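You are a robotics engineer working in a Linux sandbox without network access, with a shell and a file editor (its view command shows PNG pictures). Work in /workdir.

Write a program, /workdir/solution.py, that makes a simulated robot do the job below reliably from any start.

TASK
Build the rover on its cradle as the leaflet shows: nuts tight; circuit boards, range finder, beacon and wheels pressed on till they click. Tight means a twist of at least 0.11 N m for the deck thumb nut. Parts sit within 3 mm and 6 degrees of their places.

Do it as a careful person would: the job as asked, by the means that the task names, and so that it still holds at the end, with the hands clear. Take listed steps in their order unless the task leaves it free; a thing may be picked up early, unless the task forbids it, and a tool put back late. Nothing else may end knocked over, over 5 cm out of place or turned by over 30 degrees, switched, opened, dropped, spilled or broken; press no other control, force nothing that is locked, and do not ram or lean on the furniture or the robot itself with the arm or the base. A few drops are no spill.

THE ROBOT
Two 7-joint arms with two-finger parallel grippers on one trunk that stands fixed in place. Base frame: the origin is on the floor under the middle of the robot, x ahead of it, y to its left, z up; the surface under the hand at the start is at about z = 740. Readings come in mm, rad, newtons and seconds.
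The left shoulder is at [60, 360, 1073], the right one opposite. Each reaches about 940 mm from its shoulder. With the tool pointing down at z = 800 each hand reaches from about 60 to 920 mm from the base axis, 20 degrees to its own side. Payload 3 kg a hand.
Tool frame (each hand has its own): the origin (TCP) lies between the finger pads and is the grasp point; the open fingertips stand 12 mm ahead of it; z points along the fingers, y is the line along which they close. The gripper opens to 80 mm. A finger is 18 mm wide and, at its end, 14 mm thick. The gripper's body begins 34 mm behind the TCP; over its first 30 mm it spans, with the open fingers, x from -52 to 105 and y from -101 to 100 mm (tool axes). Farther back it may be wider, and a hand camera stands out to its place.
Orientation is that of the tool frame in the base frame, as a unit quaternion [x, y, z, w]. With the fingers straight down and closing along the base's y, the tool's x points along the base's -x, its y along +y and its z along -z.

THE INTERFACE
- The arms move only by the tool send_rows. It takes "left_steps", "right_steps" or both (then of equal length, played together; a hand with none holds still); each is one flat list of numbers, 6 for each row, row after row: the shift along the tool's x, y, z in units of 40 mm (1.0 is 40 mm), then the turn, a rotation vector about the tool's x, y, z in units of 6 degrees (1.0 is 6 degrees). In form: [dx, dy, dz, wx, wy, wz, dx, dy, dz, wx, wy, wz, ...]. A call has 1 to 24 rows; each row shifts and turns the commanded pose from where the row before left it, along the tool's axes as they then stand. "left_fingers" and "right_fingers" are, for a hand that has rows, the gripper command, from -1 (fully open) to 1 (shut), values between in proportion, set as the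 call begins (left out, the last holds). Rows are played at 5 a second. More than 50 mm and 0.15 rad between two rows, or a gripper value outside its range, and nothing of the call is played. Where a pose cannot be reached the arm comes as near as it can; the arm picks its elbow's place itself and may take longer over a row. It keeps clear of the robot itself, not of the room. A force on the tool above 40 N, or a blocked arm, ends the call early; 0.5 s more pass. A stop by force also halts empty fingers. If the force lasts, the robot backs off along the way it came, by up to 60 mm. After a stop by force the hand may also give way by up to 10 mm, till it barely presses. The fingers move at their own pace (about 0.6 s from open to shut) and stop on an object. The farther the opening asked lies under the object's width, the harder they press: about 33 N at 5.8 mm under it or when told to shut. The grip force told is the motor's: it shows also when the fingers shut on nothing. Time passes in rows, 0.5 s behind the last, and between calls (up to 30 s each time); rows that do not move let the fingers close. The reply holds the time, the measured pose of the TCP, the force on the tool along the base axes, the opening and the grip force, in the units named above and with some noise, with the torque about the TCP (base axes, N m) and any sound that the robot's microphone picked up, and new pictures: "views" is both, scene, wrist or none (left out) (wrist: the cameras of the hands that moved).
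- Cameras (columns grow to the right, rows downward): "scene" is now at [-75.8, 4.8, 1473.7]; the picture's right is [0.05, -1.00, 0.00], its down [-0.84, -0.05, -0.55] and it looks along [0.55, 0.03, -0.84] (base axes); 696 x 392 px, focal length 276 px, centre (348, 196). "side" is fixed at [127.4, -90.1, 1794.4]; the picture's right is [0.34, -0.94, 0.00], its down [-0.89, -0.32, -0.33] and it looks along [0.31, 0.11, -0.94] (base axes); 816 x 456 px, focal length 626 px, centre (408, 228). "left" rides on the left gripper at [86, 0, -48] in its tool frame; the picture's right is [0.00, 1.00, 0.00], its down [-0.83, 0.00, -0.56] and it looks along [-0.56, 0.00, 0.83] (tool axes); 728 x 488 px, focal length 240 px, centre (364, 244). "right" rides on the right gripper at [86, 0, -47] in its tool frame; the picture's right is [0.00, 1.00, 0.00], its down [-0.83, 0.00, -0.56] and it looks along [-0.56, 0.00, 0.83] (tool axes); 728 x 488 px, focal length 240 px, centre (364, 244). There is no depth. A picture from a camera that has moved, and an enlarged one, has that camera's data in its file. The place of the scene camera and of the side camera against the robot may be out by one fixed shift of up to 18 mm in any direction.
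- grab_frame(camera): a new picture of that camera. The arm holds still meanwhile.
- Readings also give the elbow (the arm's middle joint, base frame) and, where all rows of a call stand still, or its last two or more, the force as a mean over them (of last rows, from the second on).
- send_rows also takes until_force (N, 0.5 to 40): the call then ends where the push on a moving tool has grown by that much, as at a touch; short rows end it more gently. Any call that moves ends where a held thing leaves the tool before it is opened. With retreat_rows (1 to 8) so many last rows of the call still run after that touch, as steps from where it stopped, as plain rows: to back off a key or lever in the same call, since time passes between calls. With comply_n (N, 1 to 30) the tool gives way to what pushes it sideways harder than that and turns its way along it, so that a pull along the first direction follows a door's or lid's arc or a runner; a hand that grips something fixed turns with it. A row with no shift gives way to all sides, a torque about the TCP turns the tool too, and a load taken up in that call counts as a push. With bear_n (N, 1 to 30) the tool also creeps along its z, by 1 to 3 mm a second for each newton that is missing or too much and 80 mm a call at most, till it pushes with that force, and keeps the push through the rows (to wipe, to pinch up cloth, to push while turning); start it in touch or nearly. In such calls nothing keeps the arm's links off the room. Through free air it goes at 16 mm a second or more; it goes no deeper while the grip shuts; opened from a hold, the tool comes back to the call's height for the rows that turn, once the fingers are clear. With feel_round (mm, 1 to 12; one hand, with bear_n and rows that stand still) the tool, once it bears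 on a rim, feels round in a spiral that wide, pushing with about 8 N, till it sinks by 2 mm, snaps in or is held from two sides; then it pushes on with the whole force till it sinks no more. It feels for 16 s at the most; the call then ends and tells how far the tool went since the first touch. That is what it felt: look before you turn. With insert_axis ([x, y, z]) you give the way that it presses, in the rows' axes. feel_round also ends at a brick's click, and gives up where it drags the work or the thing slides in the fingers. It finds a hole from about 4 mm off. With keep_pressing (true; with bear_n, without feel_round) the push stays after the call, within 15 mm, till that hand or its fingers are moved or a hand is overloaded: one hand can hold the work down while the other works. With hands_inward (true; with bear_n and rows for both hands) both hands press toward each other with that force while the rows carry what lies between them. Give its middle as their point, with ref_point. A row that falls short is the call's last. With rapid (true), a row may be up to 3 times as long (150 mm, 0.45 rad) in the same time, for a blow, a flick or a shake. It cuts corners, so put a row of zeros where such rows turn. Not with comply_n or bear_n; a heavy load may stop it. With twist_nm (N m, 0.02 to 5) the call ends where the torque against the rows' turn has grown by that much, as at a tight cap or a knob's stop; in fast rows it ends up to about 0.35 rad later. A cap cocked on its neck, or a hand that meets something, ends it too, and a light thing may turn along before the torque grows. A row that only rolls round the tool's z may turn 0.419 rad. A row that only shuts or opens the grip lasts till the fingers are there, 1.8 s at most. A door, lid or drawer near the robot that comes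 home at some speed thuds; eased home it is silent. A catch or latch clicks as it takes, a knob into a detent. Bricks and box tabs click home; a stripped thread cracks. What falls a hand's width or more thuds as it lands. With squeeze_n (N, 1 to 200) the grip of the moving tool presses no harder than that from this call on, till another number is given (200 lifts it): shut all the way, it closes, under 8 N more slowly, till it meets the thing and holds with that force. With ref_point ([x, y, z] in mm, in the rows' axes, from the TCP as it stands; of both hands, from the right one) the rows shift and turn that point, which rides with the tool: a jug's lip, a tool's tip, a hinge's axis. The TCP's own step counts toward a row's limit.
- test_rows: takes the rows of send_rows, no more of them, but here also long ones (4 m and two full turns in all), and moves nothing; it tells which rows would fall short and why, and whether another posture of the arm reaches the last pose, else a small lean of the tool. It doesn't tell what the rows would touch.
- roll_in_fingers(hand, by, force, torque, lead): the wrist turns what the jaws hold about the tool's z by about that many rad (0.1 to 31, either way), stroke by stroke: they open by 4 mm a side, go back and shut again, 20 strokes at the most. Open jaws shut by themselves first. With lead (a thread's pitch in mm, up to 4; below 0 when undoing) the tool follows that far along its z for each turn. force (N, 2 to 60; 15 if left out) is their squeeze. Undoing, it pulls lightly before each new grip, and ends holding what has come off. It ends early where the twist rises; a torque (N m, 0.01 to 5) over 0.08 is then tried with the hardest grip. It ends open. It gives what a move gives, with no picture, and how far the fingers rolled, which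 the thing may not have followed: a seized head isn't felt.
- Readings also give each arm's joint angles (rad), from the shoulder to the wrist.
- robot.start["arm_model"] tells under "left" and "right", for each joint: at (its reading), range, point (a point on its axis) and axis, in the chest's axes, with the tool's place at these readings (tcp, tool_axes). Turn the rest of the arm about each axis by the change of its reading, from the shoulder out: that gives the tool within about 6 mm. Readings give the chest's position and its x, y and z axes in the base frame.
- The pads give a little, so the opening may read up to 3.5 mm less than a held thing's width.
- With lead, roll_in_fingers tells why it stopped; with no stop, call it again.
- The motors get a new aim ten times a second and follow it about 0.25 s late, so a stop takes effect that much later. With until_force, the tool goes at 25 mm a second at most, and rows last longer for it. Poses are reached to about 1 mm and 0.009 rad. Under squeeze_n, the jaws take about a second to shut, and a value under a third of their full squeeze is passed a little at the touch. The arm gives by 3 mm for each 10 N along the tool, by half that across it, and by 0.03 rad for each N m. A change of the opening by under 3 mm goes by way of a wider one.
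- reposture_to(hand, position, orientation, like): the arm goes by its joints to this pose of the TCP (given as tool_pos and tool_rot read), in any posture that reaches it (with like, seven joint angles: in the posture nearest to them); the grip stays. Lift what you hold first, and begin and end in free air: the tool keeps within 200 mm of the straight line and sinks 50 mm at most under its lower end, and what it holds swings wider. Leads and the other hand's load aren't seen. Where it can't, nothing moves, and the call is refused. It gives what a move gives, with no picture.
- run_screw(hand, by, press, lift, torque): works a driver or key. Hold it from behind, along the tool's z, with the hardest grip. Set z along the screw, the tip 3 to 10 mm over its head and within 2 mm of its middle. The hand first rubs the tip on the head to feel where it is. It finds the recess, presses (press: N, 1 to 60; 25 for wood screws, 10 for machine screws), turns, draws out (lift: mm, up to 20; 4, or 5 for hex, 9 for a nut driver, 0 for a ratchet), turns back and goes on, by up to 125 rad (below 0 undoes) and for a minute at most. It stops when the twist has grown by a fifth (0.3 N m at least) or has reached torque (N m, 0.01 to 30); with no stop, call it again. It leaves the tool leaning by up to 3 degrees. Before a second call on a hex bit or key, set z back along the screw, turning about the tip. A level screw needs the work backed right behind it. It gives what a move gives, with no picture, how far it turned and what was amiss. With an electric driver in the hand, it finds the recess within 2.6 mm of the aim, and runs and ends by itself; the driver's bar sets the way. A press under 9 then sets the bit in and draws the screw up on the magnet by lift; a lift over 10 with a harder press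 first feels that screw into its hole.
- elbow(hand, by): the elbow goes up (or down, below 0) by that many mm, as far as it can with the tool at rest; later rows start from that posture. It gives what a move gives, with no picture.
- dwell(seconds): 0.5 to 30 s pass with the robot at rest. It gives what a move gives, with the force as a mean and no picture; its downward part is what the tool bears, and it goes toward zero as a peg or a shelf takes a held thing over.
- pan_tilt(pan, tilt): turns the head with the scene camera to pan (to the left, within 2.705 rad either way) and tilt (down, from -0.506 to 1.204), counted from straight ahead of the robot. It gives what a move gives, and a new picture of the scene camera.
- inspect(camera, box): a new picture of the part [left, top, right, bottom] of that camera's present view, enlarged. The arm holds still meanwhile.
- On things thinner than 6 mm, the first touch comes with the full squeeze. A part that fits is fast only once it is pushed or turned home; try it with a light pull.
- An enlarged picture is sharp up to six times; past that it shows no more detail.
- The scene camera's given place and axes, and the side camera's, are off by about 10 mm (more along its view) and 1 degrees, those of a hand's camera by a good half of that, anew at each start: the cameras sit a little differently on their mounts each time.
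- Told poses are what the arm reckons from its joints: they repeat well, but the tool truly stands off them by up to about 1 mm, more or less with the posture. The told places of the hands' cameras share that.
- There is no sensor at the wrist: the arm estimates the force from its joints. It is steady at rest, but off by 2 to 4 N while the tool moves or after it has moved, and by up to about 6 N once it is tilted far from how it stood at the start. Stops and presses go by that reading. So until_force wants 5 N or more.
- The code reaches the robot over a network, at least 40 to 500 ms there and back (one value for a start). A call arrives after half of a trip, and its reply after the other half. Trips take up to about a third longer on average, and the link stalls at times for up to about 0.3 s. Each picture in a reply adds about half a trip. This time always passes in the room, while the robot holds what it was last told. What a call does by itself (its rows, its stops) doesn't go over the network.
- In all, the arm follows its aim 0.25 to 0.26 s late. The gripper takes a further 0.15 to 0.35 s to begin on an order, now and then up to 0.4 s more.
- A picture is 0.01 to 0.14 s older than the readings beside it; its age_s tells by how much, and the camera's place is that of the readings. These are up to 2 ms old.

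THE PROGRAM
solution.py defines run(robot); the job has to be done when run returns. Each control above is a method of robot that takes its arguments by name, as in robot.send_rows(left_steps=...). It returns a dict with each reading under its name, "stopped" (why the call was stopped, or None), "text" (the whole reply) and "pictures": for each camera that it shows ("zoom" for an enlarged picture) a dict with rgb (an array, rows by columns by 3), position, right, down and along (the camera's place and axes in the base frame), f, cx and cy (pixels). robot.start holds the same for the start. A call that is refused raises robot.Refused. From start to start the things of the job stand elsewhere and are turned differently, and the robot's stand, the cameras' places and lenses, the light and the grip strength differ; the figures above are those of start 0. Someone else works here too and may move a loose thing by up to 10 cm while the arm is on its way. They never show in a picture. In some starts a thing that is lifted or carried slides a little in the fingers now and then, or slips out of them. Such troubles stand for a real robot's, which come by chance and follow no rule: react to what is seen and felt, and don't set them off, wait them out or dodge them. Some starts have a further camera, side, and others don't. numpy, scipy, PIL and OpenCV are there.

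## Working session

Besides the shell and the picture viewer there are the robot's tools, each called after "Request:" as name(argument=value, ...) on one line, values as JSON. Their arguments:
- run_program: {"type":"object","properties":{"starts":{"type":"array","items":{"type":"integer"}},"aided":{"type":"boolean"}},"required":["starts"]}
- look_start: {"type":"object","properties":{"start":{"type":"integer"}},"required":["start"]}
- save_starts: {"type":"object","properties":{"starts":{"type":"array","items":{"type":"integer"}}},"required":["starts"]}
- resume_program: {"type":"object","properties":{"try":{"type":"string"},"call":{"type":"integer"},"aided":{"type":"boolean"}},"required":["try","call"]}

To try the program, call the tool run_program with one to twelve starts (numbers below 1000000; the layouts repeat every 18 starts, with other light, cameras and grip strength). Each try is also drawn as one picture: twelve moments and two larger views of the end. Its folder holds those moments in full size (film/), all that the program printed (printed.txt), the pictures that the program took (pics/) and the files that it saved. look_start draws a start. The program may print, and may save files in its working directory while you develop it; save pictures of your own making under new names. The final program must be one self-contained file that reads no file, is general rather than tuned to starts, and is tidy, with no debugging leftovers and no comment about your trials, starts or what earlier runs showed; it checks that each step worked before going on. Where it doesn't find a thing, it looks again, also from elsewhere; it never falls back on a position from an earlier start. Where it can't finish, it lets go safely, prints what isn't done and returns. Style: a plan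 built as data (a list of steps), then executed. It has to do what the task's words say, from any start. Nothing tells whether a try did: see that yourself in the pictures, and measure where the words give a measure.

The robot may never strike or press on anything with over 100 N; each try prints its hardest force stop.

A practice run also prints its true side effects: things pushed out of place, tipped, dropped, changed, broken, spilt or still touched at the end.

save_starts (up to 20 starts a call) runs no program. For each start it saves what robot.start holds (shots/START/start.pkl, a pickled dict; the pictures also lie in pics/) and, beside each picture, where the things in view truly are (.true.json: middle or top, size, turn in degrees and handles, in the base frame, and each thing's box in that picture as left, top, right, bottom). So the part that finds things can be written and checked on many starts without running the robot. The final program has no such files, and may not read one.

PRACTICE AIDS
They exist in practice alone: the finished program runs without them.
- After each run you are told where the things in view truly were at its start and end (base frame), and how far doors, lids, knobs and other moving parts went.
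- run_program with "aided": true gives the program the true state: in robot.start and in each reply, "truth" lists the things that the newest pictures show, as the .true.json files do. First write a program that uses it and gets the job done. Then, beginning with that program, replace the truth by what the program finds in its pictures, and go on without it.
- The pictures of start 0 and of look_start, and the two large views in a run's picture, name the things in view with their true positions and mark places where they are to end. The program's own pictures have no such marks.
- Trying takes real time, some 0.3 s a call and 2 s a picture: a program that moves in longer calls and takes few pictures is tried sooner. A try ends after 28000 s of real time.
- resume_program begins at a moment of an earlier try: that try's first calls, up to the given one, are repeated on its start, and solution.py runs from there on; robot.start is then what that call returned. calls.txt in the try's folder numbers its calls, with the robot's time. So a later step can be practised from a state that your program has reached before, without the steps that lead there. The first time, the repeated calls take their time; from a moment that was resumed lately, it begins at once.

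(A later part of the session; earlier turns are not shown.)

Request:
run_program(starts=[164,182,200,218,162,165,169,170,174,175,177,178])

```text
start 164: the program ran to its end; ended at 1388 s after 462 calls; force stops 0; side effects: none; picture: runs/020_start164/film.png
truly, at the start (base frame, mm): gear motor middle [581.0, 6.0, 759.0], turned 78.0 degrees; gear motor middle [582.0, -305.0, 759.0], turned 102.0 degrees; battery pack middle [757.0, -468.0, 756.0], turned 146.0 degrees; deck spacer middle [684.0, 236.0, 751.0], turned -134.0 degrees; deck spacer middle [407.0, -180.0, 751.0], turned -4.0 degrees; deck spacer middle [552.0, -260.0, 759.0], turned -118.0 degrees; deck spacer middle [400.0, -2.0, 751.0], turned -156.0 degrees; rover deck middle [640.0, 112.0, 764.0], turned -90.0 degrees; deck thumb nut middle [535.0, -398.0, 754.0], turned 115.0 degrees; deck thumb nut middle [403.0, -97.0, 746.0], turned -98.0 degrees; deck thumb nut middle [432.0, -426.0, 754.0], turned -174.0 degrees; deck thumb nut middle [589.0, -401.0, 754.0], turned 166.0 degrees; rover controller middle [488.0, -561.0, 749.0], turned -139.0 degrees; motor shield middle [649.0, -505.0, 753.0], turned 79.0 degrees; range finder middle [505.0, 87.0, 757.0], turned -146.0 degrees; rover beacon middle [432.0, -244.0, 765.0], turned 0.0 degrees
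truly, at the end (base frame, mm): gear motor middle [660.0, -103.0, 787.0], turned 91.0 degrees; gear motor middle [660.0, -197.0, 787.0], turned 90.0 degrees; battery pack middle [593.0, -150.0, 785.0], turned -90.0 degrees; deck spacer middle [553.0, -111.0, 787.0], turned -171.0 degrees; deck spacer middle [705.0, -110.0, 787.0], turned -7.0 degrees; deck spacer middle [554.0, -191.0, 787.0], turned -103.0 degrees; deck spacer middle [706.0, -190.0, 787.0], turned -178.0 degrees; rover deck middle [630.0, -150.0, 805.0], turned -90.0 degrees; deck thumb nut middle [553.0, -111.0, 807.0], turned 114.0 degrees; deck thumb nut middle [705.0, -110.0, 807.0], turned -153.0 degrees; deck thumb nut middle [554.0, -191.0, 807.0], turned 176.0 degrees; deck thumb nut middle [706.0, -190.0, 807.0], turned 147.0 degrees; rover controller middle [630.0, -150.0, 816.0], turned -89.0 degrees; motor shield middle [626.0, -150.0, 828.0], turned -90.0 degrees; range finder middle [562.0, -150.0, 823.0], turned -90.0 degrees; rover beacon middle [696.0, -150.0, 819.0], turned -89.0 degrees

start 182: the program ran to its end; ended at 1473 s after 453 calls; force stops 0; side effects: none; picture: runs/020_start182/film.png
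truly, at the start (base frame, mm): gear motor middle [581.0, 6.0, 759.0], turned 78.0 degrees; gear motor middle [582.0, -305.0, 759.0], turned 102.0 degrees; battery pack middle [757.0, -468.0, 756.0], turned 146.0 degrees; deck spacer middle [684.0, 236.0, 751.0], turned -134.0 degrees; deck spacer middle [407.0, -180.0, 751.0], turned -4.0 degrees; deck spacer middle [552.0, -260.0, 759.0], turned -118.0 degrees; deck spacer middle [400.0, -2.0, 751.0], turned -156.0 degrees; rover deck middle [640.0, 112.0, 764.0], turned -90.0 degrees; deck thumb nut middle [535.0, -398.0, 754.0], turned 115.0 degrees; deck thumb nut middle [403.0, -97.0, 746.0], turned -98.0 degrees; deck thumb nut middle [432.0, -426.0, 754.0], turned -174.0 degrees; deck thumb nut middle [589.0, -401.0, 754.0], turned 166.0 degrees; rover controller middle [488.0, -561.0, 749.0], turned -139.0 degrees; motor shield middle [649.0, -505.0, 753.0], turned 79.0 degrees; range finder middle [505.0, 87.0, 757.0], turned -146.0 degrees; rover beacon middle [432.0, -244.0, 765.0], turned 0.0 degrees
truly, at the end (base frame, mm): gear motor middle [656.0, -109.0, 787.0], turned 90.0 degrees; gear motor middle [656.0, -203.0, 787.0], turned 89.0 degrees; battery pack middle [589.0, -156.0, 785.0], turned -90.0 degrees; deck spacer middle [549.0, -196.0, 787.0], turned -177.0 degrees; deck spacer middle [701.0, -196.0, 787.0], turned -22.0 degrees; deck spacer middle [701.0, -117.0, 787.0], turned -145.0 degrees; deck spacer middle [549.0, -116.0, 787.0], turned -180.0 degrees; rover deck middle [625.0, -156.0, 805.0], turned -90.0 degrees; deck thumb nut middle [549.0, -116.0, 807.0], turned 111.0 degrees; deck thumb nut middle [701.0, -116.0, 807.0], turned -155.0 degrees; deck thumb nut middle [549.0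, -196.0, 807.0], turned 171.0 degrees; deck thumb nut middle [701.0, -196.0, 807.0], turned 141.0 degrees; rover controller middle [625.0, -156.0, 816.0], turned -90.0 degrees; motor shield middle [621.0, -156.0, 828.0], turned -90.0 degrees; range finder middle [557.0, -155.0, 823.0], turned -90.0 degrees; rover beacon middle [691.0, -156.0, 819.0], turned 0.0 degrees
86 the part has moved;

start 200: the program ran to its end; ended at 1312 s after 455 calls; force stops 0; side effects: none; picture: runs/020_start200/film.png
truly, at the start (base frame, mm): gear motor middle [581.0, 6.0, 759.0], turned 78.0 degrees; gear motor middle [582.0, -305.0, 759.0], turned 102.0 degrees; battery pack middle [757.0, -468.0, 756.0], turned 146.0 degrees; deck spacer middle [684.0, 236.0, 751.0], turned -134.0 degrees; deck spacer middle [407.0, -180.0, 751.0], turned -4.0 degrees; deck spacer middle [552.0, -260.0, 759.0], turned -118.0 degrees; deck spacer middle [400.0, -2.0, 751.0], turned -156.0 degrees; rover deck middle [640.0, 112.0, 764.0], turned -90.0 degrees; deck thumb nut middle [535.0, -398.0, 754.0], turned 115.0 degrees; deck thumb nut middle [403.0, -97.0, 746.0], turned -98.0 degrees; deck thumb nut middle [432.0, -426.0, 754.0], turned -174.0 degrees; deck thumb nut middle [589.0, -401.0, 754.0], turned 166.0 degrees; rover controller middle [488.0, -561.0, 749.0], turned -139.0 degrees; motor shield middle [649.0, -505.0, 753.0], turned 79.0 degrees; range finder middle [505.0, 87.0, 757.0], turned -146.0 degrees; rover beacon middle [432.0, -244.0, 765.0], turned 0.0 degrees
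truly, at the end (base frame, mm): gear motor middle [656.0, -105.0, 787.0], turned 91.0 degrees; gear motor middle [656.0, -199.0, 787.0], turned 90.0 degrees; battery pack middle [589.0, -152.0, 785.0], turned -90.0 degrees; deck spacer middle [549.0, -112.0, 787.0], turned -166.0 degrees; deck spacer middle [701.0, -112.0, 787.0], turned -13.0 degrees; deck spacer middle [550.0, -193.0, 787.0], turned -103.0 degrees; deck spacer middle [701.0, -191.0, 787.0], turned 166.0 degrees; rover deck middle [626.0, -152.0, 805.0], turned -90.0 degrees; deck thumb nut middle [550.0, -112.0, 807.0], turned 113.0 degrees; deck thumb nut middle [702.0, -112.0, 807.0], turned -158.0 degrees; deck thumb nut middle [550.0, -192.0, 807.0], turned 176.0 degrees; deck thumb nut middle [702.0, -192.0, 807.0], turned 148.0 degrees; rover controller middle [626.0, -152.0, 816.0], turned -90.0 degrees; motor shield middle [622.0, -152.0, 828.0], turned -90.0 degrees; range finder middle [558.0, -152.0, 823.0], turned -90.0 degrees; rover beacon middle [692.0, -152.0, 819.0], turned -3.0 degrees

start 218: the program ran to its end; ended at 1339 s after 456 calls; force stops 0; side effects: none; picture: runs/020_start218/film.png
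truly, at the start (base frame, mm): gear motor middle [581.0, 6.0, 759.0], turned 78.0 degrees; gear motor middle [582.0, -305.0, 759.0], turned 102.0 degrees; battery pack middle [757.0, -468.0, 756.0], turned 146.0 degrees; deck spacer middle [684.0, 236.0, 751.0], turned -134.0 degrees; deck spacer middle [407.0, -180.0, 751.0], turned -4.0 degrees; deck spacer middle [552.0, -260.0, 759.0], turned -118.0 degrees; deck spacer middle [400.0, -2.0, 751.0], turned -156.0 degrees; rover deck middle [640.0, 112.0, 764.0], turned -90.0 degrees; deck thumb nut middle [535.0, -398.0, 754.0], turned 115.0 degrees; deck thumb nut middle [403.0, -97.0, 746.0], turned -98.0 degrees; deck thumb nut middle [432.0, -426.0, 754.0], turned -174.0 degrees; deck thumb nut middle [589.0, -401.0, 754.0], turned 166.0 degrees; rover controller middle [488.0, -561.0, 749.0], turned -139.0 degrees; motor shield middle [649.0, -505.0, 753.0], turned 79.0 degrees; range finder middle [505.0, 87.0, 757.0], turned -146.0 degrees; rover beacon middle [432.0, -244.0, 765.0], turned 0.0 degrees
truly, at the end (base frame, mm): gear motor middle [659.0, -105.0, 787.0], turned 90.0 degrees; gear motor middle [659.0, -198.0, 787.0], turned 89.0 degrees; battery pack middle [592.0, -151.0, 785.0], turned -90.0 degrees; deck spacer middle [553.0, -111.0, 787.0], turned 178.0 degrees; deck spacer middle [705.0, -112.0, 787.0], turned -1.0 degrees; deck spacer middle [552.0, -191.0, 787.0], turned -92.0 degrees; deck spacer middle [704.0, -191.0, 787.0], turned 178.0 degrees; rover deck middle [629.0, -151.0, 805.0], turned -90.0 degrees; deck thumb nut middle [553.0, -111.0, 807.0], turned 115.0 degrees; deck thumb nut middle [705.0, -112.0, 807.0], turned -153.0 degrees; deck thumb nut middle [553.0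, -191.0, 807.0], turned 177.0 degrees; deck thumb nut middle [705.0, -192.0, 807.0], turned 148.0 degrees; rover controller middle [629.0, -151.0, 816.0], turned -90.0 degrees; motor shield middle [625.0, -151.0, 828.0], turned -90.0 degrees; range finder middle [561.0, -151.0, 823.0], turned -90.0 degrees; rover beacon middle [695.0, -151.0, 819.0], turned 5.0 degrees

start 162: the program ran to its end; ended at 1604 s after 509 calls; force stops 1, the hardest at 40 N; side effects: none; picture: runs/020_start162/film.png
truly, at the start (base frame, mm): gear motor middle [432.0, 156.0, 759.0], turned 87.0 degrees; gear motor middle [432.0, -156.0, 759.0], turned 93.0 degrees; battery pack middle [477.0, -234.0, 757.0], turned 169.0 degrees; deck spacer middle [319.0, 352.0, 746.0], turned -175.0 degrees; deck spacer middle [380.0, 305.0, 759.0], turned -37.0 degrees; deck spacer middle [322.0, 301.0, 759.0], turned -17.0 degrees; deck spacer middle [598.0, 347.0, 751.0], turned -179.0 degrees; rover deck middle [490.0, 262.0, 764.0], turned -90.0 degrees; deck thumb nut middle [492.0, -102.0, 754.0], turned 12.0 degrees; deck thumb nut middle [253.0, -28.0, 746.0], turned -141.0 degrees; deck thumb nut middle [576.0, -353.0, 750.0], turned -10.0 degrees; deck thumb nut middle [351.0, -89.0, 754.0], turned -149.0 degrees; rover controller middle [433.0, -436.0, 749.0], turned 55.0 degrees; motor shield middle [287.0, -134.0, 753.0], turned 159.0 degrees; range finder middle [272.0, 366.0, 761.0], turned -135.0 degrees; rover beacon middle [395.0, 97.0, 765.0], turned -116.0 degrees
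truly, at the end (base frame, mm): gear motor middle [504.0, 41.0, 787.0], turned 91.0 degrees; gear motor middle [504.0, -53.0, 787.0], turned 90.0 degrees; battery pack middle [437.0, -6.0, 785.0], turned -89.0 degrees; deck spacer middle [398.0, -47.0, 787.0], turned 92.0 degrees; deck spacer middle [550.0, -46.0, 787.0], turned -42.0 degrees; deck spacer middle [398.0, 33.0, 787.0], turned -49.0 degrees; deck spacer middle [550.0, 34.0, 787.0], turned 122.0 degrees; rover deck middle [474.0, -7.0, 805.0], turned -90.0 degrees; deck thumb nut middle [550.0, -46.0, 807.0], turned -21.0 degrees; deck thumb nut middle [397.0, 33.0, 807.0], turned 175.0 degrees; deck thumb nut middle [398.0, -47.0, 807.0], turned -141.0 degrees; deck thumb nut middle [549.0, 34.0, 807.0], turned -168.0 degrees; rover controller middle [474.0, -7.0, 816.0], turned -90.0 degrees; motor shield middle [470.0, -7.0, 828.0], turned -90.0 degrees; range finder middle [406.0, -7.0, 823.0], turned -90.0 degrees; rover beacon middle [540.0, -6.0, 819.0], turned -116.0 degrees
73 the part has moved; 78 no grip is within reach; 209 the grip missed;

start 165: the program ran to its end; ended at 1533 s after 521 calls; force stops 0; side effects: none; picture: runs/020_start165/film.png
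truly, at the start (base frame, mm): gear motor middle [632.0, 156.0, 759.0], turned 84.0 degrees; gear motor middle [632.0, -156.0, 759.0], turned 97.0 degrees; battery pack middle [717.0, -383.0, 749.0], turned 11.0 degrees; deck spacer middle [458.0, 175.0, 751.0], turned 81.0 degrees; deck spacer middle [497.0, 297.0, 759.0], turned 10.0 degrees; deck spacer middle [602.0, 352.0, 746.0], turned 2.0 degrees; deck spacer middle [482.0, -9.0, 759.0], turned 50.0 degrees; rover deck middle [752.0, 305.0, 763.0], turned 103.0 degrees; deck thumb nut middle [623.0, -385.0, 746.0], turned 156.0 degrees; deck thumb nut middle [462.0, -242.0, 746.0], turned -20.0 degrees; deck thumb nut middle [835.0, -287.0, 746.0], turned -155.0 degrees; deck thumb nut middle [626.0, -200.0, 754.0], turned -59.0 degrees; rover controller middle [743.0, -222.0, 757.0], turned -21.0 degrees; motor shield middle [474.0, -298.0, 755.0], turned -84.0 degrees; range finder middle [531.0, -69.0, 769.0], turned 163.0 degrees; rover beacon middle [499.0, -168.0, 765.0], turned 28.0 degrees
truly, at the end (base frame, mm): gear motor middle [710.0, 47.0, 787.0], turned 91.0 degrees; gear motor middle [711.0, -47.0, 787.0], turned 90.0 degrees; battery pack middle [643.0, 0.0, 785.0], turned -90.0 degrees; deck spacer middle [757.0, -40.0, 787.0], turned 48.0 degrees; deck spacer middle [604.0, 39.0, 787.0], turned -32.0 degrees; deck spacer middle [605.0, -41.0, 787.0], turned -76.0 degrees; deck spacer middle [756.0, 40.0, 787.0], turned 40.0 degrees; rover deck middle [680.0, 0.0, 805.0], turned -90.0 degrees; deck thumb nut middle [756.0, -40.0, 807.0], turned 148.0 degrees; deck thumb nut middle [604.0, 39.0, 807.0], turned -18.0 degrees; deck thumb nut middle [756.0, 40.0, 807.0], turned -173.0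 degrees; deck thumb nut middle [604.0, -41.0, 807.0], turned -79.0 degrees; rover controller middle [680.0, 0.0, 816.0], turned -90.0 degrees; motor shield middle [676.0, 0.0, 828.0], turned -89.0 degrees; range finder middle [613.0, 0.0, 823.0], turned -90.0 degrees; rover beacon middle [746.0, 0.0, 819.0], turned 28.0 degrees
57 tool; the commanded pose is now the measured one; 229 the part is not home; 251 the part is not home;

start 169: the program ran to its end; ended at 1312 s after 440 calls; force stops 0; side effects: none; picture: runs/020_start169/film.png
truly, at the start (base frame, mm): gear motor middle [581.0, 156.0, 759.0], turned 78.0 degrees; gear motor middle [582.0, -155.0, 759.0], turned 101.0 degrees; battery pack middle [665.0, -271.0, 757.0], turned -166.0 degrees; deck spacer middle [417.0, 4.0, 746.0], turned 89.0 degrees; deck spacer middle [568.0, 223.0, 759.0], turned 136.0 degrees; deck spacer middle [476.0, 384.0, 751.0], turned 169.0 degrees; deck spacer middle [767.0, -12.0, 751.0], turned -134.0 degrees; rover deck middle [693.0, 292.0, 764.0], turned 81.0 degrees; deck thumb nut middle [517.0, -365.0, 746.0], turned -2.0 degrees; deck thumb nut middle [408.0, -246.0, 746.0], turned 30.0 degrees; deck thumb nut middle [544.0, -79.0, 754.0], turned 140.0 degrees; deck thumb nut middle [506.0, 15.0, 754.0], turned 94.0 degrees; rover controller middle [812.0, -307.0, 749.0], turned -172.0 degrees; motor shield middle [651.0, -391.0, 749.0], turned 154.0 degrees; range finder middle [575.0, -252.0, 769.0], turned 150.0 degrees; rover beacon middle [447.0, -93.0, 765.0], turned 6.0 degrees
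truly, at the end (base frame, mm): gear motor middle [660.0, 47.0, 787.0], turned 89.0 degrees; gear motor middle [659.0, -48.0, 787.0], turned 90.0 degrees; battery pack middle [592.0, -1.0, 785.0], turned -90.0 degrees; deck spacer middle [553.0, 40.0, 787.0], turned -166.0 degrees; deck spacer middle [704.0, -41.0, 787.0], turned 120.0 degrees; deck spacer middle [552.0, -41.0, 787.0], turned 130.0 degrees; deck spacer middle [705.0, 39.0, 787.0], turned -134.0 degrees; rover deck middle [628.0, -1.0, 805.0], turned -90.0 degrees; deck thumb nut middle [553.0, -40.0, 807.0], turned -7.0 degrees; deck thumb nut middle [553.0, 40.0, 807.0], turned 38.0 degrees; deck thumb nut middle [705.0, 39.0, 807.0], turned 112.0 degrees; deck thumb nut middle [705.0, -41.0, 807.0], turned 37.0 degrees; rover controller middle [628.0, -1.0, 816.0], turned -90.0 degrees; motor shield middle [624.0, -1.0, 828.0], turned -90.0 degrees; range finder middle [561.0, -1.0, 823.0], turned -90.0 degrees; rover beacon middle [694.0, -1.0, 819.0], turned -13.0 degrees

start 170: the program ran to its end; ended at 1511 s after 505 calls; force stops 0; side effects: none; picture: runs/020_start170/film.png
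truly, at the start (base frame, mm): gear motor middle [531.0, 106.0, 759.0], turned 82.0 degrees; gear motor middle [532.0, -205.0, 759.0], turned 97.0 degrees; battery pack middle [600.0, -290.0, 757.0], turned 74.0 degrees; deck spacer middle [443.0, 303.0, 751.0], turned 156.0 degrees; deck spacer middle [369.0, 5.0, 751.0], turned 97.0 degrees; deck spacer middle [369.0, -21.0, 746.0], turned 90.0 degrees; deck spacer middle [691.0, 129.0, 759.0], turned -49.0 degrees; rover deck middle [607.0, 230.0, 764.0], turned 75.0 degrees; deck thumb nut middle [498.0, 41.0, 754.0], turned 119.0 degrees; deck thumb nut middle [407.0, -290.0, 754.0], turned -80.0 degrees; deck thumb nut middle [369.0, -165.0, 746.0], turned -163.0 degrees; deck thumb nut middle [388.0, -243.0, 754.0], turned -88.0 degrees; rover controller middle [600.0, -436.0, 749.0], turned -163.0 degrees; motor shield middle [502.0, -347.0, 757.0], turned 21.0 degrees; range finder middle [575.0, -148.0, 769.0], turned -124.0 degrees; rover beacon middle [393.0, 194.0, 765.0], turned 123.0 degrees
truly, at the end (base frame, mm): gear motor middle [609.0, -4.0, 787.0], turned 90.0 degrees; gear motor middle [609.0, -97.0, 787.0], turned 90.0 degrees; battery pack middle [542.0, -51.0, 785.0], turned -90.0 degrees; deck spacer middle [503.0, -91.0, 787.0], turned 127.0 degrees; deck spacer middle [654.0, -90.0, 787.0], turned 41.0 degrees; deck spacer middle [502.0, -10.0, 787.0], turned 179.0 degrees; deck spacer middle [654.0, -11.0, 787.0], turned -55.0 degrees; rover deck middle [578.0, -51.0, 805.0], turned -90.0 degrees; deck thumb nut middle [654.0, -11.0, 807.0], turned 83.0 degrees; deck thumb nut middle [503.0, -91.0, 807.0], turned -101.0 degrees; deck thumb nut middle [655.0, -91.0, 807.0],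 turned 142.0 degrees; deck thumb nut middle [502.0, -11.0, 807.0], turned -96.0 degrees; rover controller middle [578.0, -51.0, 816.0], turned -90.0 degrees; motor shield middle [574.0, -51.0, 828.0], turned -90.0 degrees; range finder middle [511.0, -51.0, 823.0], turned -90.0 degrees; rover beacon middle [644.0, -51.0, 819.0], turned 98.0 degrees
235 the part does not go in;

start 174: the program ran to its end; ended at 1482 s after 492 calls; force stops 0; side effects: none; picture: runs/020_start174/film.png
truly, at the start (base frame, mm): gear motor middle [481.0, 106.0, 759.0], turned 76.0 degrees; gear motor middle [482.0, -205.0, 759.0], turned 103.0 degrees; battery pack middle [622.0, -265.0, 757.0], turned -131.0 degrees; deck spacer middle [405.0, -2.0, 759.0], turned 85.0 degrees; deck spacer middle [413.0, 90.0, 759.0], turned 161.0 degrees; deck spacer middle [303.0, 205.0, 751.0], turned -122.0 degrees; deck spacer middle [640.0, 127.0, 759.0], turned -28.0 degrees; rover deck middle [540.0, 212.0, 764.0], turned -90.0 degrees; deck thumb nut middle [611.0, 36.0, 754.0], turned 60.0 degrees; deck thumb nut middle [433.0, -479.0, 746.0], turned -171.0 degrees; deck thumb nut middle [425.0, -403.0, 750.0], turned 6.0 degrees; deck thumb nut middle [329.0, -456.0, 746.0], turned 167.0 degrees; rover controller middle [372.0, -163.0, 757.0], turned -68.0 degrees; motor shield middle [636.0, -375.0, 756.0], turned 28.0 degrees; range finder middle [313.0, -39.0, 761.0], turned -124.0 degrees; rover beacon middle [423.0, -261.0, 765.0], turned 37.0 degrees
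truly, at the end (base frame, mm): gear motor middle [559.0, -7.0, 787.0], turned 91.0 degrees; gear motor middle [559.0, -101.0, 787.0], turned 91.0 degrees; battery pack middle [491.0, -54.0, 785.0], turned -90.0 degrees; deck spacer middle [604.0, -94.0, 787.0], turned 73.0 degrees; deck spacer middle [452.0, -14.0, 787.0], turned 137.0 degrees; deck spacer middle [453.0, -94.0, 787.0], turned 132.0 degrees; deck spacer middle [604.0, -14.0, 787.0], turned -45.0 degrees; rover deck middle [528.0, -54.0, 805.0], turned -90.0 degrees; deck thumb nut middle [604.0, -14.0, 807.0], turned 26.0 degrees; deck thumb nut middle [604.0, -94.0, 807.0], turned -156.0 degrees; deck thumb nut middle [452.0, -14.0, 807.0], turned 55.0 degrees; deck thumb nut middle [452.0, -94.0, 807.0], turned 173.0 degrees; rover controller middle [528.0, -54.0, 816.0], turned -90.0 degrees; motor shield middle [524.0, -54.0, 828.0], turned -90.0 degrees; range finder middle [461.0, -54.0, 823.0], turned -89.0 degrees; rover beacon middle [594.0, -54.0, 819.0], turned 51.0 degrees
183 tool; the commanded pose is now the measured one; 272 as refused: it found no way there; nothing moved;

start 175: the program ran to its end; ended at 1651 s after 757 calls; force stops 1, the hardest at 40 N; side effects: none; picture: runs/020_start175/film.png
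truly, at the start (base frame, mm): gear motor middle [481.0, 156.0, 759.0], turned 73.0 degrees; gear motor middle [482.0, -155.0, 759.0], turned 106.0 degrees; battery pack middle [656.0, -286.0, 757.0], turned 22.0 degrees; deck spacer middle [447.0, 367.0, 751.0], turned -67.0 degrees; deck spacer middle [424.0, 297.0, 759.0], turned 123.0 degrees; deck spacer middle [398.0, 131.0, 759.0], turned 151.0 degrees; deck spacer middle [342.0, 156.0, 759.0], turned 123.0 degrees; rover deck middle [611.0, 299.0, 761.0], turned -87.0 degrees; deck thumb nut middle [321.0, 103.0, 748.0], turned 160.0 degrees; deck thumb nut middle [547.0, 86.0, 754.0], turned 157.0 degrees; deck thumb nut middle [332.0, -196.0, 754.0], turned -171.0 degrees; deck thumb nut middle [347.0, -266.0, 754.0], turned -90.0 degrees; rover controller middle [398.0, -432.0, 749.0], turned 18.0 degrees; motor shield middle [490.0, -348.0, 755.0], turned -23.0 degrees; range finder middle [481.0, -263.0, 769.0], turned 134.0 degrees; rover beacon middle [467.0, 240.0, 765.0], turned -167.0 degrees
truly, at the end (base frame, mm): gear motor middle [560.0, 47.0, 787.0], turned 86.0 degrees; gear motor middle [559.0, -47.0, 787.0], turned -117.0 degrees; battery pack middle [493.0, 1.0, 785.0], turned -90.0 degrees; deck spacer middle [454.0, -39.0, 787.0], turned -98.0 degrees; deck spacer middle [454.0, 41.0, 787.0], turned -48.0 degrees; deck spacer middle [606.0, 40.0, 787.0], turned -59.0 degrees; deck spacer middle [606.0, -40.0, 787.0], turned 135.0 degrees; rover deck middle [512.0, -19.0, 808.0], turned -93.0 degrees; deck thumb nut middle [321.0, 105.0, 748.0], turned -166.0 degrees; deck thumb nut middle [417.0, 297.0, 758.0], turned -45.0 degrees; deck thumb nut middle [331.0, -196.0, 754.0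], turned -171.0 degrees; deck thumb nut middle [347.0, -266.0, 754.0], turned -90.0 degrees; rover controller middle [398.0, -432.0, 749.0], turned 18.0 degrees; motor shield middle [490.0, -350.0, 755.0], turned -20.0 degrees; range finder middle [481.0, -263.0, 769.0], turned 134.0 degrees; rover beacon middle [466.0, 240.0, 765.0], turned -167.0 degrees
140 tool; the commanded pose is now the measured one; 205 the part is not home; 282 the part does not go in; 332 the part does not go in; 383 the part does not go in; 416 the grip missed; 465 the part does not go in; 515 the part does not go in; 580 the part does not go in; 617 tool; the commanded pose is now the measured one; 682 the part does not stay put; 707 the grip missed; 717 the grip missed; 723 the part is not where it was; 754 the grip missed; Not done (the grip missed): rear left nut, rear right nut, front left nut, front right nut, controller, shield, beacon, range finder, left wheel, right wheel

start 177: the program ran to its end; ended at 1526 s after 466 calls; force stops 0; side effects: none; picture: runs/020_start177/film.png
truly, at the start (base frame, mm): gear motor middle [531.0, 156.0, 759.0], turned 91.0 degrees; gear motor middle [532.0, -155.0, 759.0], turned 90.0 degrees; battery pack middle [497.0, -388.0, 749.0], turned -171.0 degrees; deck spacer middle [389.0, 327.0, 759.0], turned 47.0 degrees; deck spacer middle [474.0, 259.0, 759.0], turned 134.0 degrees; deck spacer middle [646.0, 77.0, 759.0], turned -180.0 degrees; deck spacer middle [689.0, 107.0, 759.0], turned 161.0 degrees; rover deck middle [590.0, 262.0, 764.0], turned -90.0 degrees; deck thumb nut middle [553.0, -79.0, 754.0], turned 11.0 degrees; deck thumb nut middle [442.0, -100.0, 754.0], turned 114.0 degrees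; deck thumb nut middle [610.0, -102.0, 754.0], turned 104.0 degrees; deck thumb nut middle [611.0, -194.0, 754.0], turned 95.0 degrees; rover controller middle [386.0, -226.0, 757.0], turned 10.0 degrees; motor shield middle [569.0, -261.0, 757.0], turned -131.0 degrees; range finder middle [358.0, -12.0, 749.0], turned -124.0 degrees; rover beacon middle [499.0, -206.0, 765.0], turned 52.0 degrees
truly, at the end (base frame, mm): gear motor middle [611.0, 47.0, 787.0], turned 90.0 degrees; gear motor middle [611.0, -47.0, 787.0], turned 90.0 degrees; battery pack middle [544.0, -1.0, 785.0], turned -89.0 degrees; deck spacer middle [505.0, -41.0, 787.0], turned 96.0 degrees; deck spacer middle [505.0, 39.0, 787.0], turned 120.0 degrees; deck spacer middle [656.0, 40.0, 787.0], turned 103.0 degrees; deck spacer middle [657.0, -40.0, 787.0], turned 153.0 degrees; rover deck middle [581.0, -1.0, 805.0], turned -90.0 degrees; deck thumb nut middle [657.0, -40.0, 807.0], turned -19.0 degrees; deck thumb nut middle [505.0, 39.0, 807.0], turned 85.0 degrees; deck thumb nut middle [657.0, 40.0, 807.0], turned 86.0 degrees; deck thumb nut middle [505.0, -41.0, 807.0], turned 82.0 degrees; rover controller middle [581.0, -1.0, 816.0], turned -89.0 degrees; motor shield middle [577.0, -1.0, 828.0], turned -90.0 degrees; range finder middle [513.0, -1.0, 823.0], turned -89.0 degrees; rover beacon middle [647.0, 0.0, 819.0], turned 66.0 degrees

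start 178: the program ran to its end; ended at 1412 s after 515 calls; force stops 0; side effects: none; picture: runs/020_start178/film.png
truly, at the start (base frame, mm): gear motor middle [531.0, 106.0, 759.0], turned 90.0 degrees; gear motor middle [532.0, -205.0, 759.0], turned 91.0 degrees; battery pack middle [559.0, -278.0, 757.0], turned 143.0 degrees; deck spacer middle [349.0, 205.0, 751.0], turned -130.0 degrees; deck spacer middle [386.0, -101.0, 759.0], turned -72.0 degrees; deck spacer middle [713.0, 32.0, 746.0], turned -103.0 degrees; deck spacer middle [550.0, 66.0, 759.0], turned -58.0 degrees; rover deck middle [590.0, 212.0, 764.0], turned -90.0 degrees; deck thumb nut middle [372.0, 1.0, 748.0], turned -153.0 degrees; deck thumb nut middle [642.0, -403.0, 750.0], turned -113.0 degrees; deck thumb nut middle [457.0, -32.0, 754.0], turned -70.0 degrees; deck thumb nut middle [390.0, -181.0, 754.0], turned -67.0 degrees; rover controller middle [412.0, -251.0, 757.0], turned 141.0 degrees; motor shield middle [466.0, -503.0, 749.0], turned -112.0 degrees; range finder middle [636.0, -142.0, 769.0], turned 81.0 degrees; rover beacon middle [450.0, 57.0, 765.0], turned 0.0 degrees
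truly, at the end (base frame, mm): gear motor middle [610.0, -5.0, 787.0], turned 90.0 degrees; gear motor middle [609.0, -99.0, 787.0], turned 88.0 degrees; battery pack middle [543.0, -52.0, 785.0], turned -90.0 degrees; deck spacer middle [504.0, -11.0, 787.0], turned -151.0 degrees; deck spacer middle [655.0, -92.0, 787.0], turned -92.0 degrees; deck spacer middle [503.0, -91.0, 787.0], turned 165.0 degrees; deck spacer middle [655.0, -12.0, 787.0], turned -68.0 degrees; rover deck middle [580.0, -52.0, 805.0], turned -90.0 degrees; deck thumb nut middle [504.0, -11.0, 807.0], turned -151.0 degrees; deck thumb nut middle [503.0, -91.0, 807.0], turned 114.0 degrees; deck thumb nut middle [656.0, -12.0, 807.0], turned -109.0 degrees; deck thumb nut middle [655.0, -92.0, 807.0], turned -109.0 degrees; rover controller middle [580.0, -52.0, 816.0], turned -90.0 degrees; motor shield middle [576.0, -52.0, 828.0], turned -90.0 degrees; range finder middle [512.0, -51.0, 823.0], turned -90.0 degrees; rover beacon middle [646.0, -52.0, 819.0], turned -30.0 degrees
97 the part has moved;
```

```bash
cd /workdir; cat dev/lg.sh; dev/lg.sh 020_start175 125 290 | cut -c1-260
```

```text
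#!/bin/bash
# usage: lg.sh RUN [from-pattern [to-pattern]]
f=$(ls -d /workdir/runs/$1* | tail -1)/log.txt
if [ -n "$2" ]; then sed -n "/$2/,/${3:-=== end}/p" $f; else cat $f; fi | grep -v "miss\|repost.*g[0-9.]*$" | sed 's/ T\[[^]]*\]//; s/  */ /g; s/\[ /[/g' | cut -c1-${W:-260}
#125 189s send_r l 1 -> [605.1, -39.2, 830.6] F[-0.9, -0.3, -0.1] w10.6 g43.1
#126 194s send_r l 20 {'until_force': 8} -> [605.2, -39.4, 796.5] F[-1.7, 0.0, -0.2] w10.6 g43.1 STOP<row 20 (left hand): the force on the tool changed by as much as was asked>
 short 1.14 off [0.33 0.14 -0. ] [-0.1 0.2 -0. ]
#127 195s send_r l 1 {'left_fingers': 0.57} -> [605.2, -39.4, 796.4] F[-1.3, -0.4, -0.6] w16.6 g0.1
#128 196s send_r l 2 -> [604.4, -39.2, 841.4] F[-0.1, 0.0, -1.8] w16.6 g0.0
 rover v[129] s=0.52 d=[-0.13 0.01 -0.11] [0. -0.4 -0.1] at [527.76 0.45 775.17] [0.2 -0.1 0.2]
 refit chassis v[129] s=0.54 d=[0.27 -0.15 0. ] [0. 0.2 0.2]
 refit spacer v[129] s=0.70 d=[-0.09 0.12 1.44] [-0.1 0.3 -0.1]
#130 198s send_r l 1 -> [604.9, -39.5, 864.5] F[-0.9, 0.3, -1.6] w16.6 g0.0
 SEATED [-0.09 0.12 1.44] [-0.1 0.3 0. ]
=== front left spacer after call 130 real 343s cpu 46s
 plan left spacer direct=True w=12 take [424.08 295.67 769.27] [180. 0. 148.8] leave [451.82 39.79 797.38] [179.9 -0.2 120.3] q=[0.69 0.4 -0. 2.36 -0.01 0.38 -0.35] 0.5s
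 plan left spacer direct=True w=12 take [446.82 364.9 761.27] [180. 0. 27.6] leave [451.82 39.79 797.38] [-179.8 0.1 -14.7] q=[0.69 0.41 -0. 2.36 -0.01 0.38 -2.71] 0.3s
#132 203s send_r l 8 {'left_fingers': 0.52} -> [424.0, 295.8, 879.1] F[-0.2, -0.8, 0.1] w18.5 g0.1
 spot spacer v[133] | 0.47 [422.66 297.3 758.48] [0.2 0.3 4.5]
 plan left spacer direct=True w=12 take [422.66 297.3 769.27] [-180. 0. 154.5] leave [451.82 39.79 797.38] [179.9 -0.2 120.3] q=[0.69 0.4 -0. 2.36 -0.01 0.38 -0.35] 0.3s
#134 205s send_r l 3 -> [422.4, 296.9, 808.9] F[0.0, -0.8, -0.5] w18.5 g0.1
 refit spacer v[133, 135] s=0.38 d=[0.16 0.08 -0.19] [0.3 0.5 5.8]
#136 207s send_r l 1 -> [422.9, 297.0, 791.8] F[-0.8, -0.9, -0.1] w18.5 g0.2
#137 208s send_r l 1 {'until_force': 8} -> [422.7, 297.6, 769.1] F[-0.9, -0.7, -0.4] w18.5 g0.0
#138 209s send_r l 1 {'left_fingers': 1.0} -> [422.7, 297.6, 769.1] F[-0.8, -0.7, -1.0] w11.0 g43.1
#139 211s send_r l 3 -> [422.2, 297.9, 828.7] F[0.0, -1.4, -1.0] w10.8 g0.1
#140 212s repost l -> [436.9, 264.2, 834.5] F[-0.1, -2.9, -0.4] w0.0 g33.2 STOP<stopped (left hand): the held thing left the tool>
 !! TROUBLE stopped (left hand): the held thing left the tool; the commanded pose is now the measured one
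#141 213s send_r l 2 -> [435.9, 269.3, 864.6] F[-0.5, -0.3, -2.0] w0.0 g32.9
 spot spacer v[142] | 0.44 [422.99 297.69 758.54] [0. 0.1 -2.6]
 plan left spacer direct=True w=12 take [422.99 297.69 769.27] [-180. 0. 147.4] leave [451.82 39.79 797.38] [-179.8 0.1 -14.7] q=[0.69 0.41 -0. 2.36 -0.01 0.38 -2.71] 1.2s
 plan left spacer direct=True w=12 take [446.82 364.9 761.27] [180. 0. 147.6] leave [451.82 39.79 797.38] [-179.8 0.1 -14.7] q=[0.69 0.41 -0. 2.36 -0.01 0.38 -2.71] 0.7s
#144 217s send_r l 1 {'left_fingers': 0.52} -> [423.0, 298.0, 879.3] F[0.8, -1.6, -0.7] w19.1 g0.0
 spot spacer v[145] | 0.46 [422.51 297.69 758.53] [0.2 0.1 -3.4]
 plan left spacer direct=True w=12 take [422.51 297.69 769.27] [180. 0. 131.6] leave [451.82 39.79 797.38] [-179.8 0.1 -14.7] q=[0.69 0.41 -0. 2.36 -0.01 0.38 -2.71] 1.3s
#146 220s send_r l 3 -> [422.7, 297.1, 809.6] F[0.6, -1.2, 0.0] w19.1 g0.0
 refit spacer v[145, 147] s=0.61 d=[-0.31 0.14 1. ] [0.3 0.2 1.5]
#148 221s send_r l 1 -> [421.9, 297.8, 792.4] F[0.5, -1.9, 1.4] w19.1 g0.1
#149 223s send_r l 1 {'until_force': 8} -> [422.5, 298.0, 769.8] F[-0.2, -1.0, 0.1] w19.1 g0.1
#150 224s send_r l 1 {'left_fingers': 1.0} -> [422.5, 298.0, 769.8] F[-0.2, -0.9, -0.1] w11.2 g42.8
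#151 225s send_r l 3 -> [422.1, 297.9, 829.5] F[-1.1, 0.1, -1.9] w11.2 g43.2
#153 230s send_r l 1 -> [452.1, 39.5, 868.3] F[-0.3, -1.0, 0.6] w11.2 g43.2
 refit spacer v[154] s=0.52 d=[0.16 -0.02 0.73] [-0. 0. 0.]
 refit spacer v[154] s=0.54 d=[0.24 -0.03 0.79] [-0.1 0.1 0.2]
 rover v[154] s=0.47 d=[-0.35 0.32 1.09] [-0.1 -1.2 0.1] at [527.67 0.62 776.26] [0.1 -1.2 0.4]
 refit chassis v[154] s=0.61 d=[0.64 -0.18 -0.07] [-0. 0.3 -0.2]
#155 231s send_r l 2 -> [450.7, 40.2, 833.7] F[-0.1, -1.2, -1.5] w11.2 g42.2
 refit spacer v[156] s=0.51 d=[0.03 -0.06 -0.01] [0.1 -0.2 -0. ]
 refit spacer v[156] s=0.51 d=[0.09 -0.08 0.04] [0. -0.2 0.1]
 rover v[154, 156] s=0.51 d=[-0.18 -0.06 -0.72] [-0.2 0.3 -0. ] at [528.13 0.37 775.47] [-0.1 -0.6 0.2]
 refit chassis v[154, 156] s=0.59 d=[0.33 0.01 -0.04] [-0.1 0.2 -0. ]
#157 233s send_r l 1 -> [451.7, 40.3, 830.6] F[-0.2, -1.0, -0.9] w11.2 g43.9
#158 237s send_r l 20 {'until_force': 8} -> [452.4, 40.2, 797.0] F[-0.3, -1.2, 0.6] w11.2 g43.2 STOP<row 19 (left hand): the force on the tool changed by as much as was asked>
 short 1.49 off [0.47 -0.12 0. ] [-0.1 -0.1 0.1]
#159 239s send_r l 1 {'left_fingers': 0.57} -> [452.4, 40.2, 797.0] F[-0.4, -1.2, 0.1] w17.1 g0.0
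#160 240s send_r l 2 -> [452.1, 40.7, 841.3] F[-0.2, -0.6, -1.1] w17.1 g0.0
 rover v[161] s=0.61 d=[-0.26 0.16 -0.42] [0.6 -0. 0.2] at [528.19 0.54 775.01] [0.4 -0.5 0.4]
 refit chassis v[161] s=0.65 d=[0.16 -0.03 -0.07] [-0. 0.1 -0. ]
 refit spacer v[161] s=0.60 d=[0.16 0.31 0.98] [-0.5 -0.2 -0.3]
#162 241s send_r l 1 -> [452.3, 40.6, 865.0] F[-0.6, -1.0, -1.4] w17.1 g0.1
 SEATED [0.16 0.31 0.98] [-0.5 -0.2 -0. ]
=== front right spacer after call 162 real 402s cpu 53s
 plan left spacer direct=True w=12 take [446.82 364.9 761.4 ] [180. 0. 57.6] leave [452.44 -40.09 796.12] [-180. -0.6 45.3] q=[0.8 0.51 -0. 2.16 -0.02 0.47 -1.53] 0.3s
#164 246s send_r l 8 {'left_fingers': 0.52} -> [446.4, 364.9, 871.3] F[-0.8, -0.5, -0.3] w19.1 g0.0
 spot spacer v[165] | 0.51 [446.82 367.01 750.7 ] [-0.1 0. 2.2]
 plan left spacer direct=True w=12 take [446.82 367.01 761.4 ] [180. 0. 77.2] leave [452.44 -40.09 796.12] [-180. -0.6 45.3] q=[0.8 0.51 -0. 2.16 -0.02 0.47 -1.53] 0.2s
#166 248s send_r l 4 -> [447.4, 367.2, 801.8] F[-0.6, -0.2, 0.7] w19.1 g0.0
 refit spacer v[165, 167] s=0.59 d=[-0.14 -0.04 0.09] [-0. 0. -1.6]
#168 249s send_r l 1 -> [445.7, 366.7, 783.1] F[-0.4, -1.1, 0.0] w19.1 g0.1
#169 250s send_r l 1 {'until_force': 8} -> [446.7, 366.6, 761.0] F[0.5, -0.4, -0.6] w19.1 g0.0
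#170 252s send_r l 1 {'left_fingers': 1.0} -> [446.7, 366.6, 761.1] F[0.5, -0.6, -0.8] w10.8 g43.1
#171 253s send_r l 3 -> [446.6, 366.6, 821.2] F[1.2, -0.5, -1.3] w10.8 g42.9
#173 256s send_r l 1 -> [451.8, -39.7, 867.2] F[-0.6, -1.9, 1.0] w10.8 g42.9
 refit spacer v[174] s=0.52 d=[0.21 0.35 0.41] [0.3 0. -0.1]
 refit spacer v[174] s=0.51 d=[0.27 0.41 0.47] [0.3 -0.1 -0.1]
 rover v[174] s=0.54 d=[0.89 -1.63 0.54] [0.8 0.6 -1.2] at [529.25 -1.12 775.48] [1.2 0.2 -0.9]
 refit chassis v[174] s=0.67 d=[-0.14 0.44 -0.04] [-0.1 -0. -0.1]
#175 257s send_r l 2 -> [452.1, -41.4, 834.2] F[-1.7, -2.0, 0.3] w10.8 g43.2
 refit spacer v[176] s=0.52 d=[-0.07 -0.14 -0.09] [0.1 0.1 0.1]
 refit spacer v[176] s=0.52 d=[-0.05 -0.12 -0.07] [0.3 0. 0.2]
 rover v[174, 176] s=0.58 d=[0. -0.27 -0.43] [-0.1 0.1 -0. ] at [529.11 -0.95 775.01] [1. 0.3 -1. ]
 refit chassis v[174, 176] s=0.64 d=[-0.1 0.28 -0.05] [-0.2 -0. 0.1]
#177 259s send_r l 1 -> [452.0, -40.9, 831.0] F[-1.3, -2.5, 0.0] w10.8 g43.0
#178 264s send_r l 19 {'until_force': 8} -> [452.4, -40.2, 797.2] F[0.0, -1.7, -1.0] w10.8 g43.6 STOP<row 19 (left hand): the force on the tool changed by as much as was asked>
 short 1.18 off [0.32 -0.01 -0. ] [0.2 -0.1 -0. ]
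#179 265s send_r l 1 {'left_fingers': 0.57} -> [452.5, -40.2, 797.1] F[0.4, -2.3, -1.7] w16.7 g0.1
#180 266s send_r l 2 -> [452.6, -40.4, 842.0] F[0.6, -1.5, -1.7] w16.7 g0.0
 rover v[181] s=0.54 d=[-0.47 0.58 -1.31] [-0.3 0.3 0.3] at [528.54 -0.08 773.65] [0.5 0.5 -0.6]
 refit chassis v[181] s=0.68 d=[0.21 0.19 -0.03] [-0.1 0.2 -0. ]
 refit spacer v[181] s=0.68 d=[0.26 -0.04 1.47] [-0.3 -0.9 -0.3]
#182 267s send_r l 1 -> [452.8, -40.7, 865.0] F[0.2, -0.8, -2.2] w16.7 g0.0
 SEATED [0.26 -0.04 1.47] [-0.3 -0.9 -0. ]
=== deck after call 182 real 440s cpu 55s
 plan left deck direct=True w=36 take [611.96 298.32 769.88] [179.2 -9.2 -176.8] leave [529.26 -0.22 812.22] [179.5 -0.8 179.4] q=[0.66 0.54 0. 2.04 0. 0.58 0.64] 0.1s
#184 272s send_r l 1 {'left_fingers': -0.07} -> [611.4, 296.8, 879.8] F[0.0, -1.0, -1.3] w42.8 g0.0
 spot deck v[185] | 0.62 [608.15 299.31 753.44] [0.8 9.2 3.3]
 plan left deck direct=True w=36 take [610.8 299.21 769.97] [179.1 -9.2 -176.7] leave [529.26 -0.22 812.22] [179.5 -0.8 179.4] q=[0.66 0.54 0. 2.04 0. 0.58 0.64] 0.1s
#186 274s send_r l 3 -> [611.7, 298.0, 810.7] F[-0.1, -0.4, 0.5] w42.8 g0.0
 refit deck v[185, 187] s=0.68 d=[0.06 -0. 0.2 ] [-0.2 -0. 0. ]
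#188 275s send_r l 1 -> [611.2, 298.7, 792.2] F[0.8, -1.3, -0.2] w42.8 g0.1
#189 277s send_r l 1 {'until_force': 8} -> [610.4, 299.4, 769.6] F[1.4, -0.7, 1.0] w42.8 g0.1
#190 279s send_r l 1 {'left_fingers': 1.0} -> [610.5, 299.5, 769.7] F[1.5, -0.7, 0.3] w35.3 g42.7
#191 280s send_r l 3 -> [609.8, 299.1, 829.3] F[1.0, -0.4, -1.6] w35.3 g43.4
#194 284s send_r l 1 -> [529.3, 0.1, 861.3] F[-0.1, -1.4, -0.8] w35.3 g43.0
 refit deck v[195] s=0.64 d=[0.77 0.01 -3.55] [0. 0. -0.]
 refit deck v[195] s=0.64 d=[0.79 0.03 -3.57] [0. 0. 0.]
 rover v[195] s=0.00 NO d=[0. 0. 0.] [0. 0. 0.] at [528.75 0.11 773.62] [0.5 0.8 -0.6]
 rover v[195] s=0.00 d=[-8.33 0.47 1.24] [-0.5 -0.7 0.2] at [520.42 0.58 774.86] [0. 0. -0.4]
 refit chassis v[195] s=0.38 d=[-0.08 0. 0. ] [0. 0. 0.]
#196 286s send_r l 2 -> [519.8, 0.9, 832.1] F[0.2, -0.6, -1.7] w35.3 g42.7
 refit deck v[197] s=0.65 d=[-0.02 -0.01 0.02] [0.1 -0. -0. ]
 refit deck v[197] s=0.66 d=[-0.01 -0.01 0.01] [0.1 -0. -0.1]
 rover v[195, 197] s=0.00 NO d=[0. 0. 0.] [0. 0. 0.] at [520.34 0.58 774.86] [0. 0. -0.4]
 rover v[195, 197] s=0.61 d=[0.39 -3.22 7.71] [-0. 0.4 -2.1] at [520.73 -2.65 782.57] [-0. 0.4 -2.5]
 refit chassis v[195, 197] s=0.17 d=[0.12 0.02 0.02] [0. 0. -0.1]
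#198 288s send_r l 1 -> [519.9, -2.5, 837.2] F[0.9, -0.1, -2.5] w35.3 g42.6
#199 290s send_r l 9 {'until_force': 8} -> [520.8, -2.7, 825.7] F[0.8, -0.2, -0.2] w35.3 g43.2 STOP<row 9 (left hand): the force on the tool changed by as much as was asked>
```

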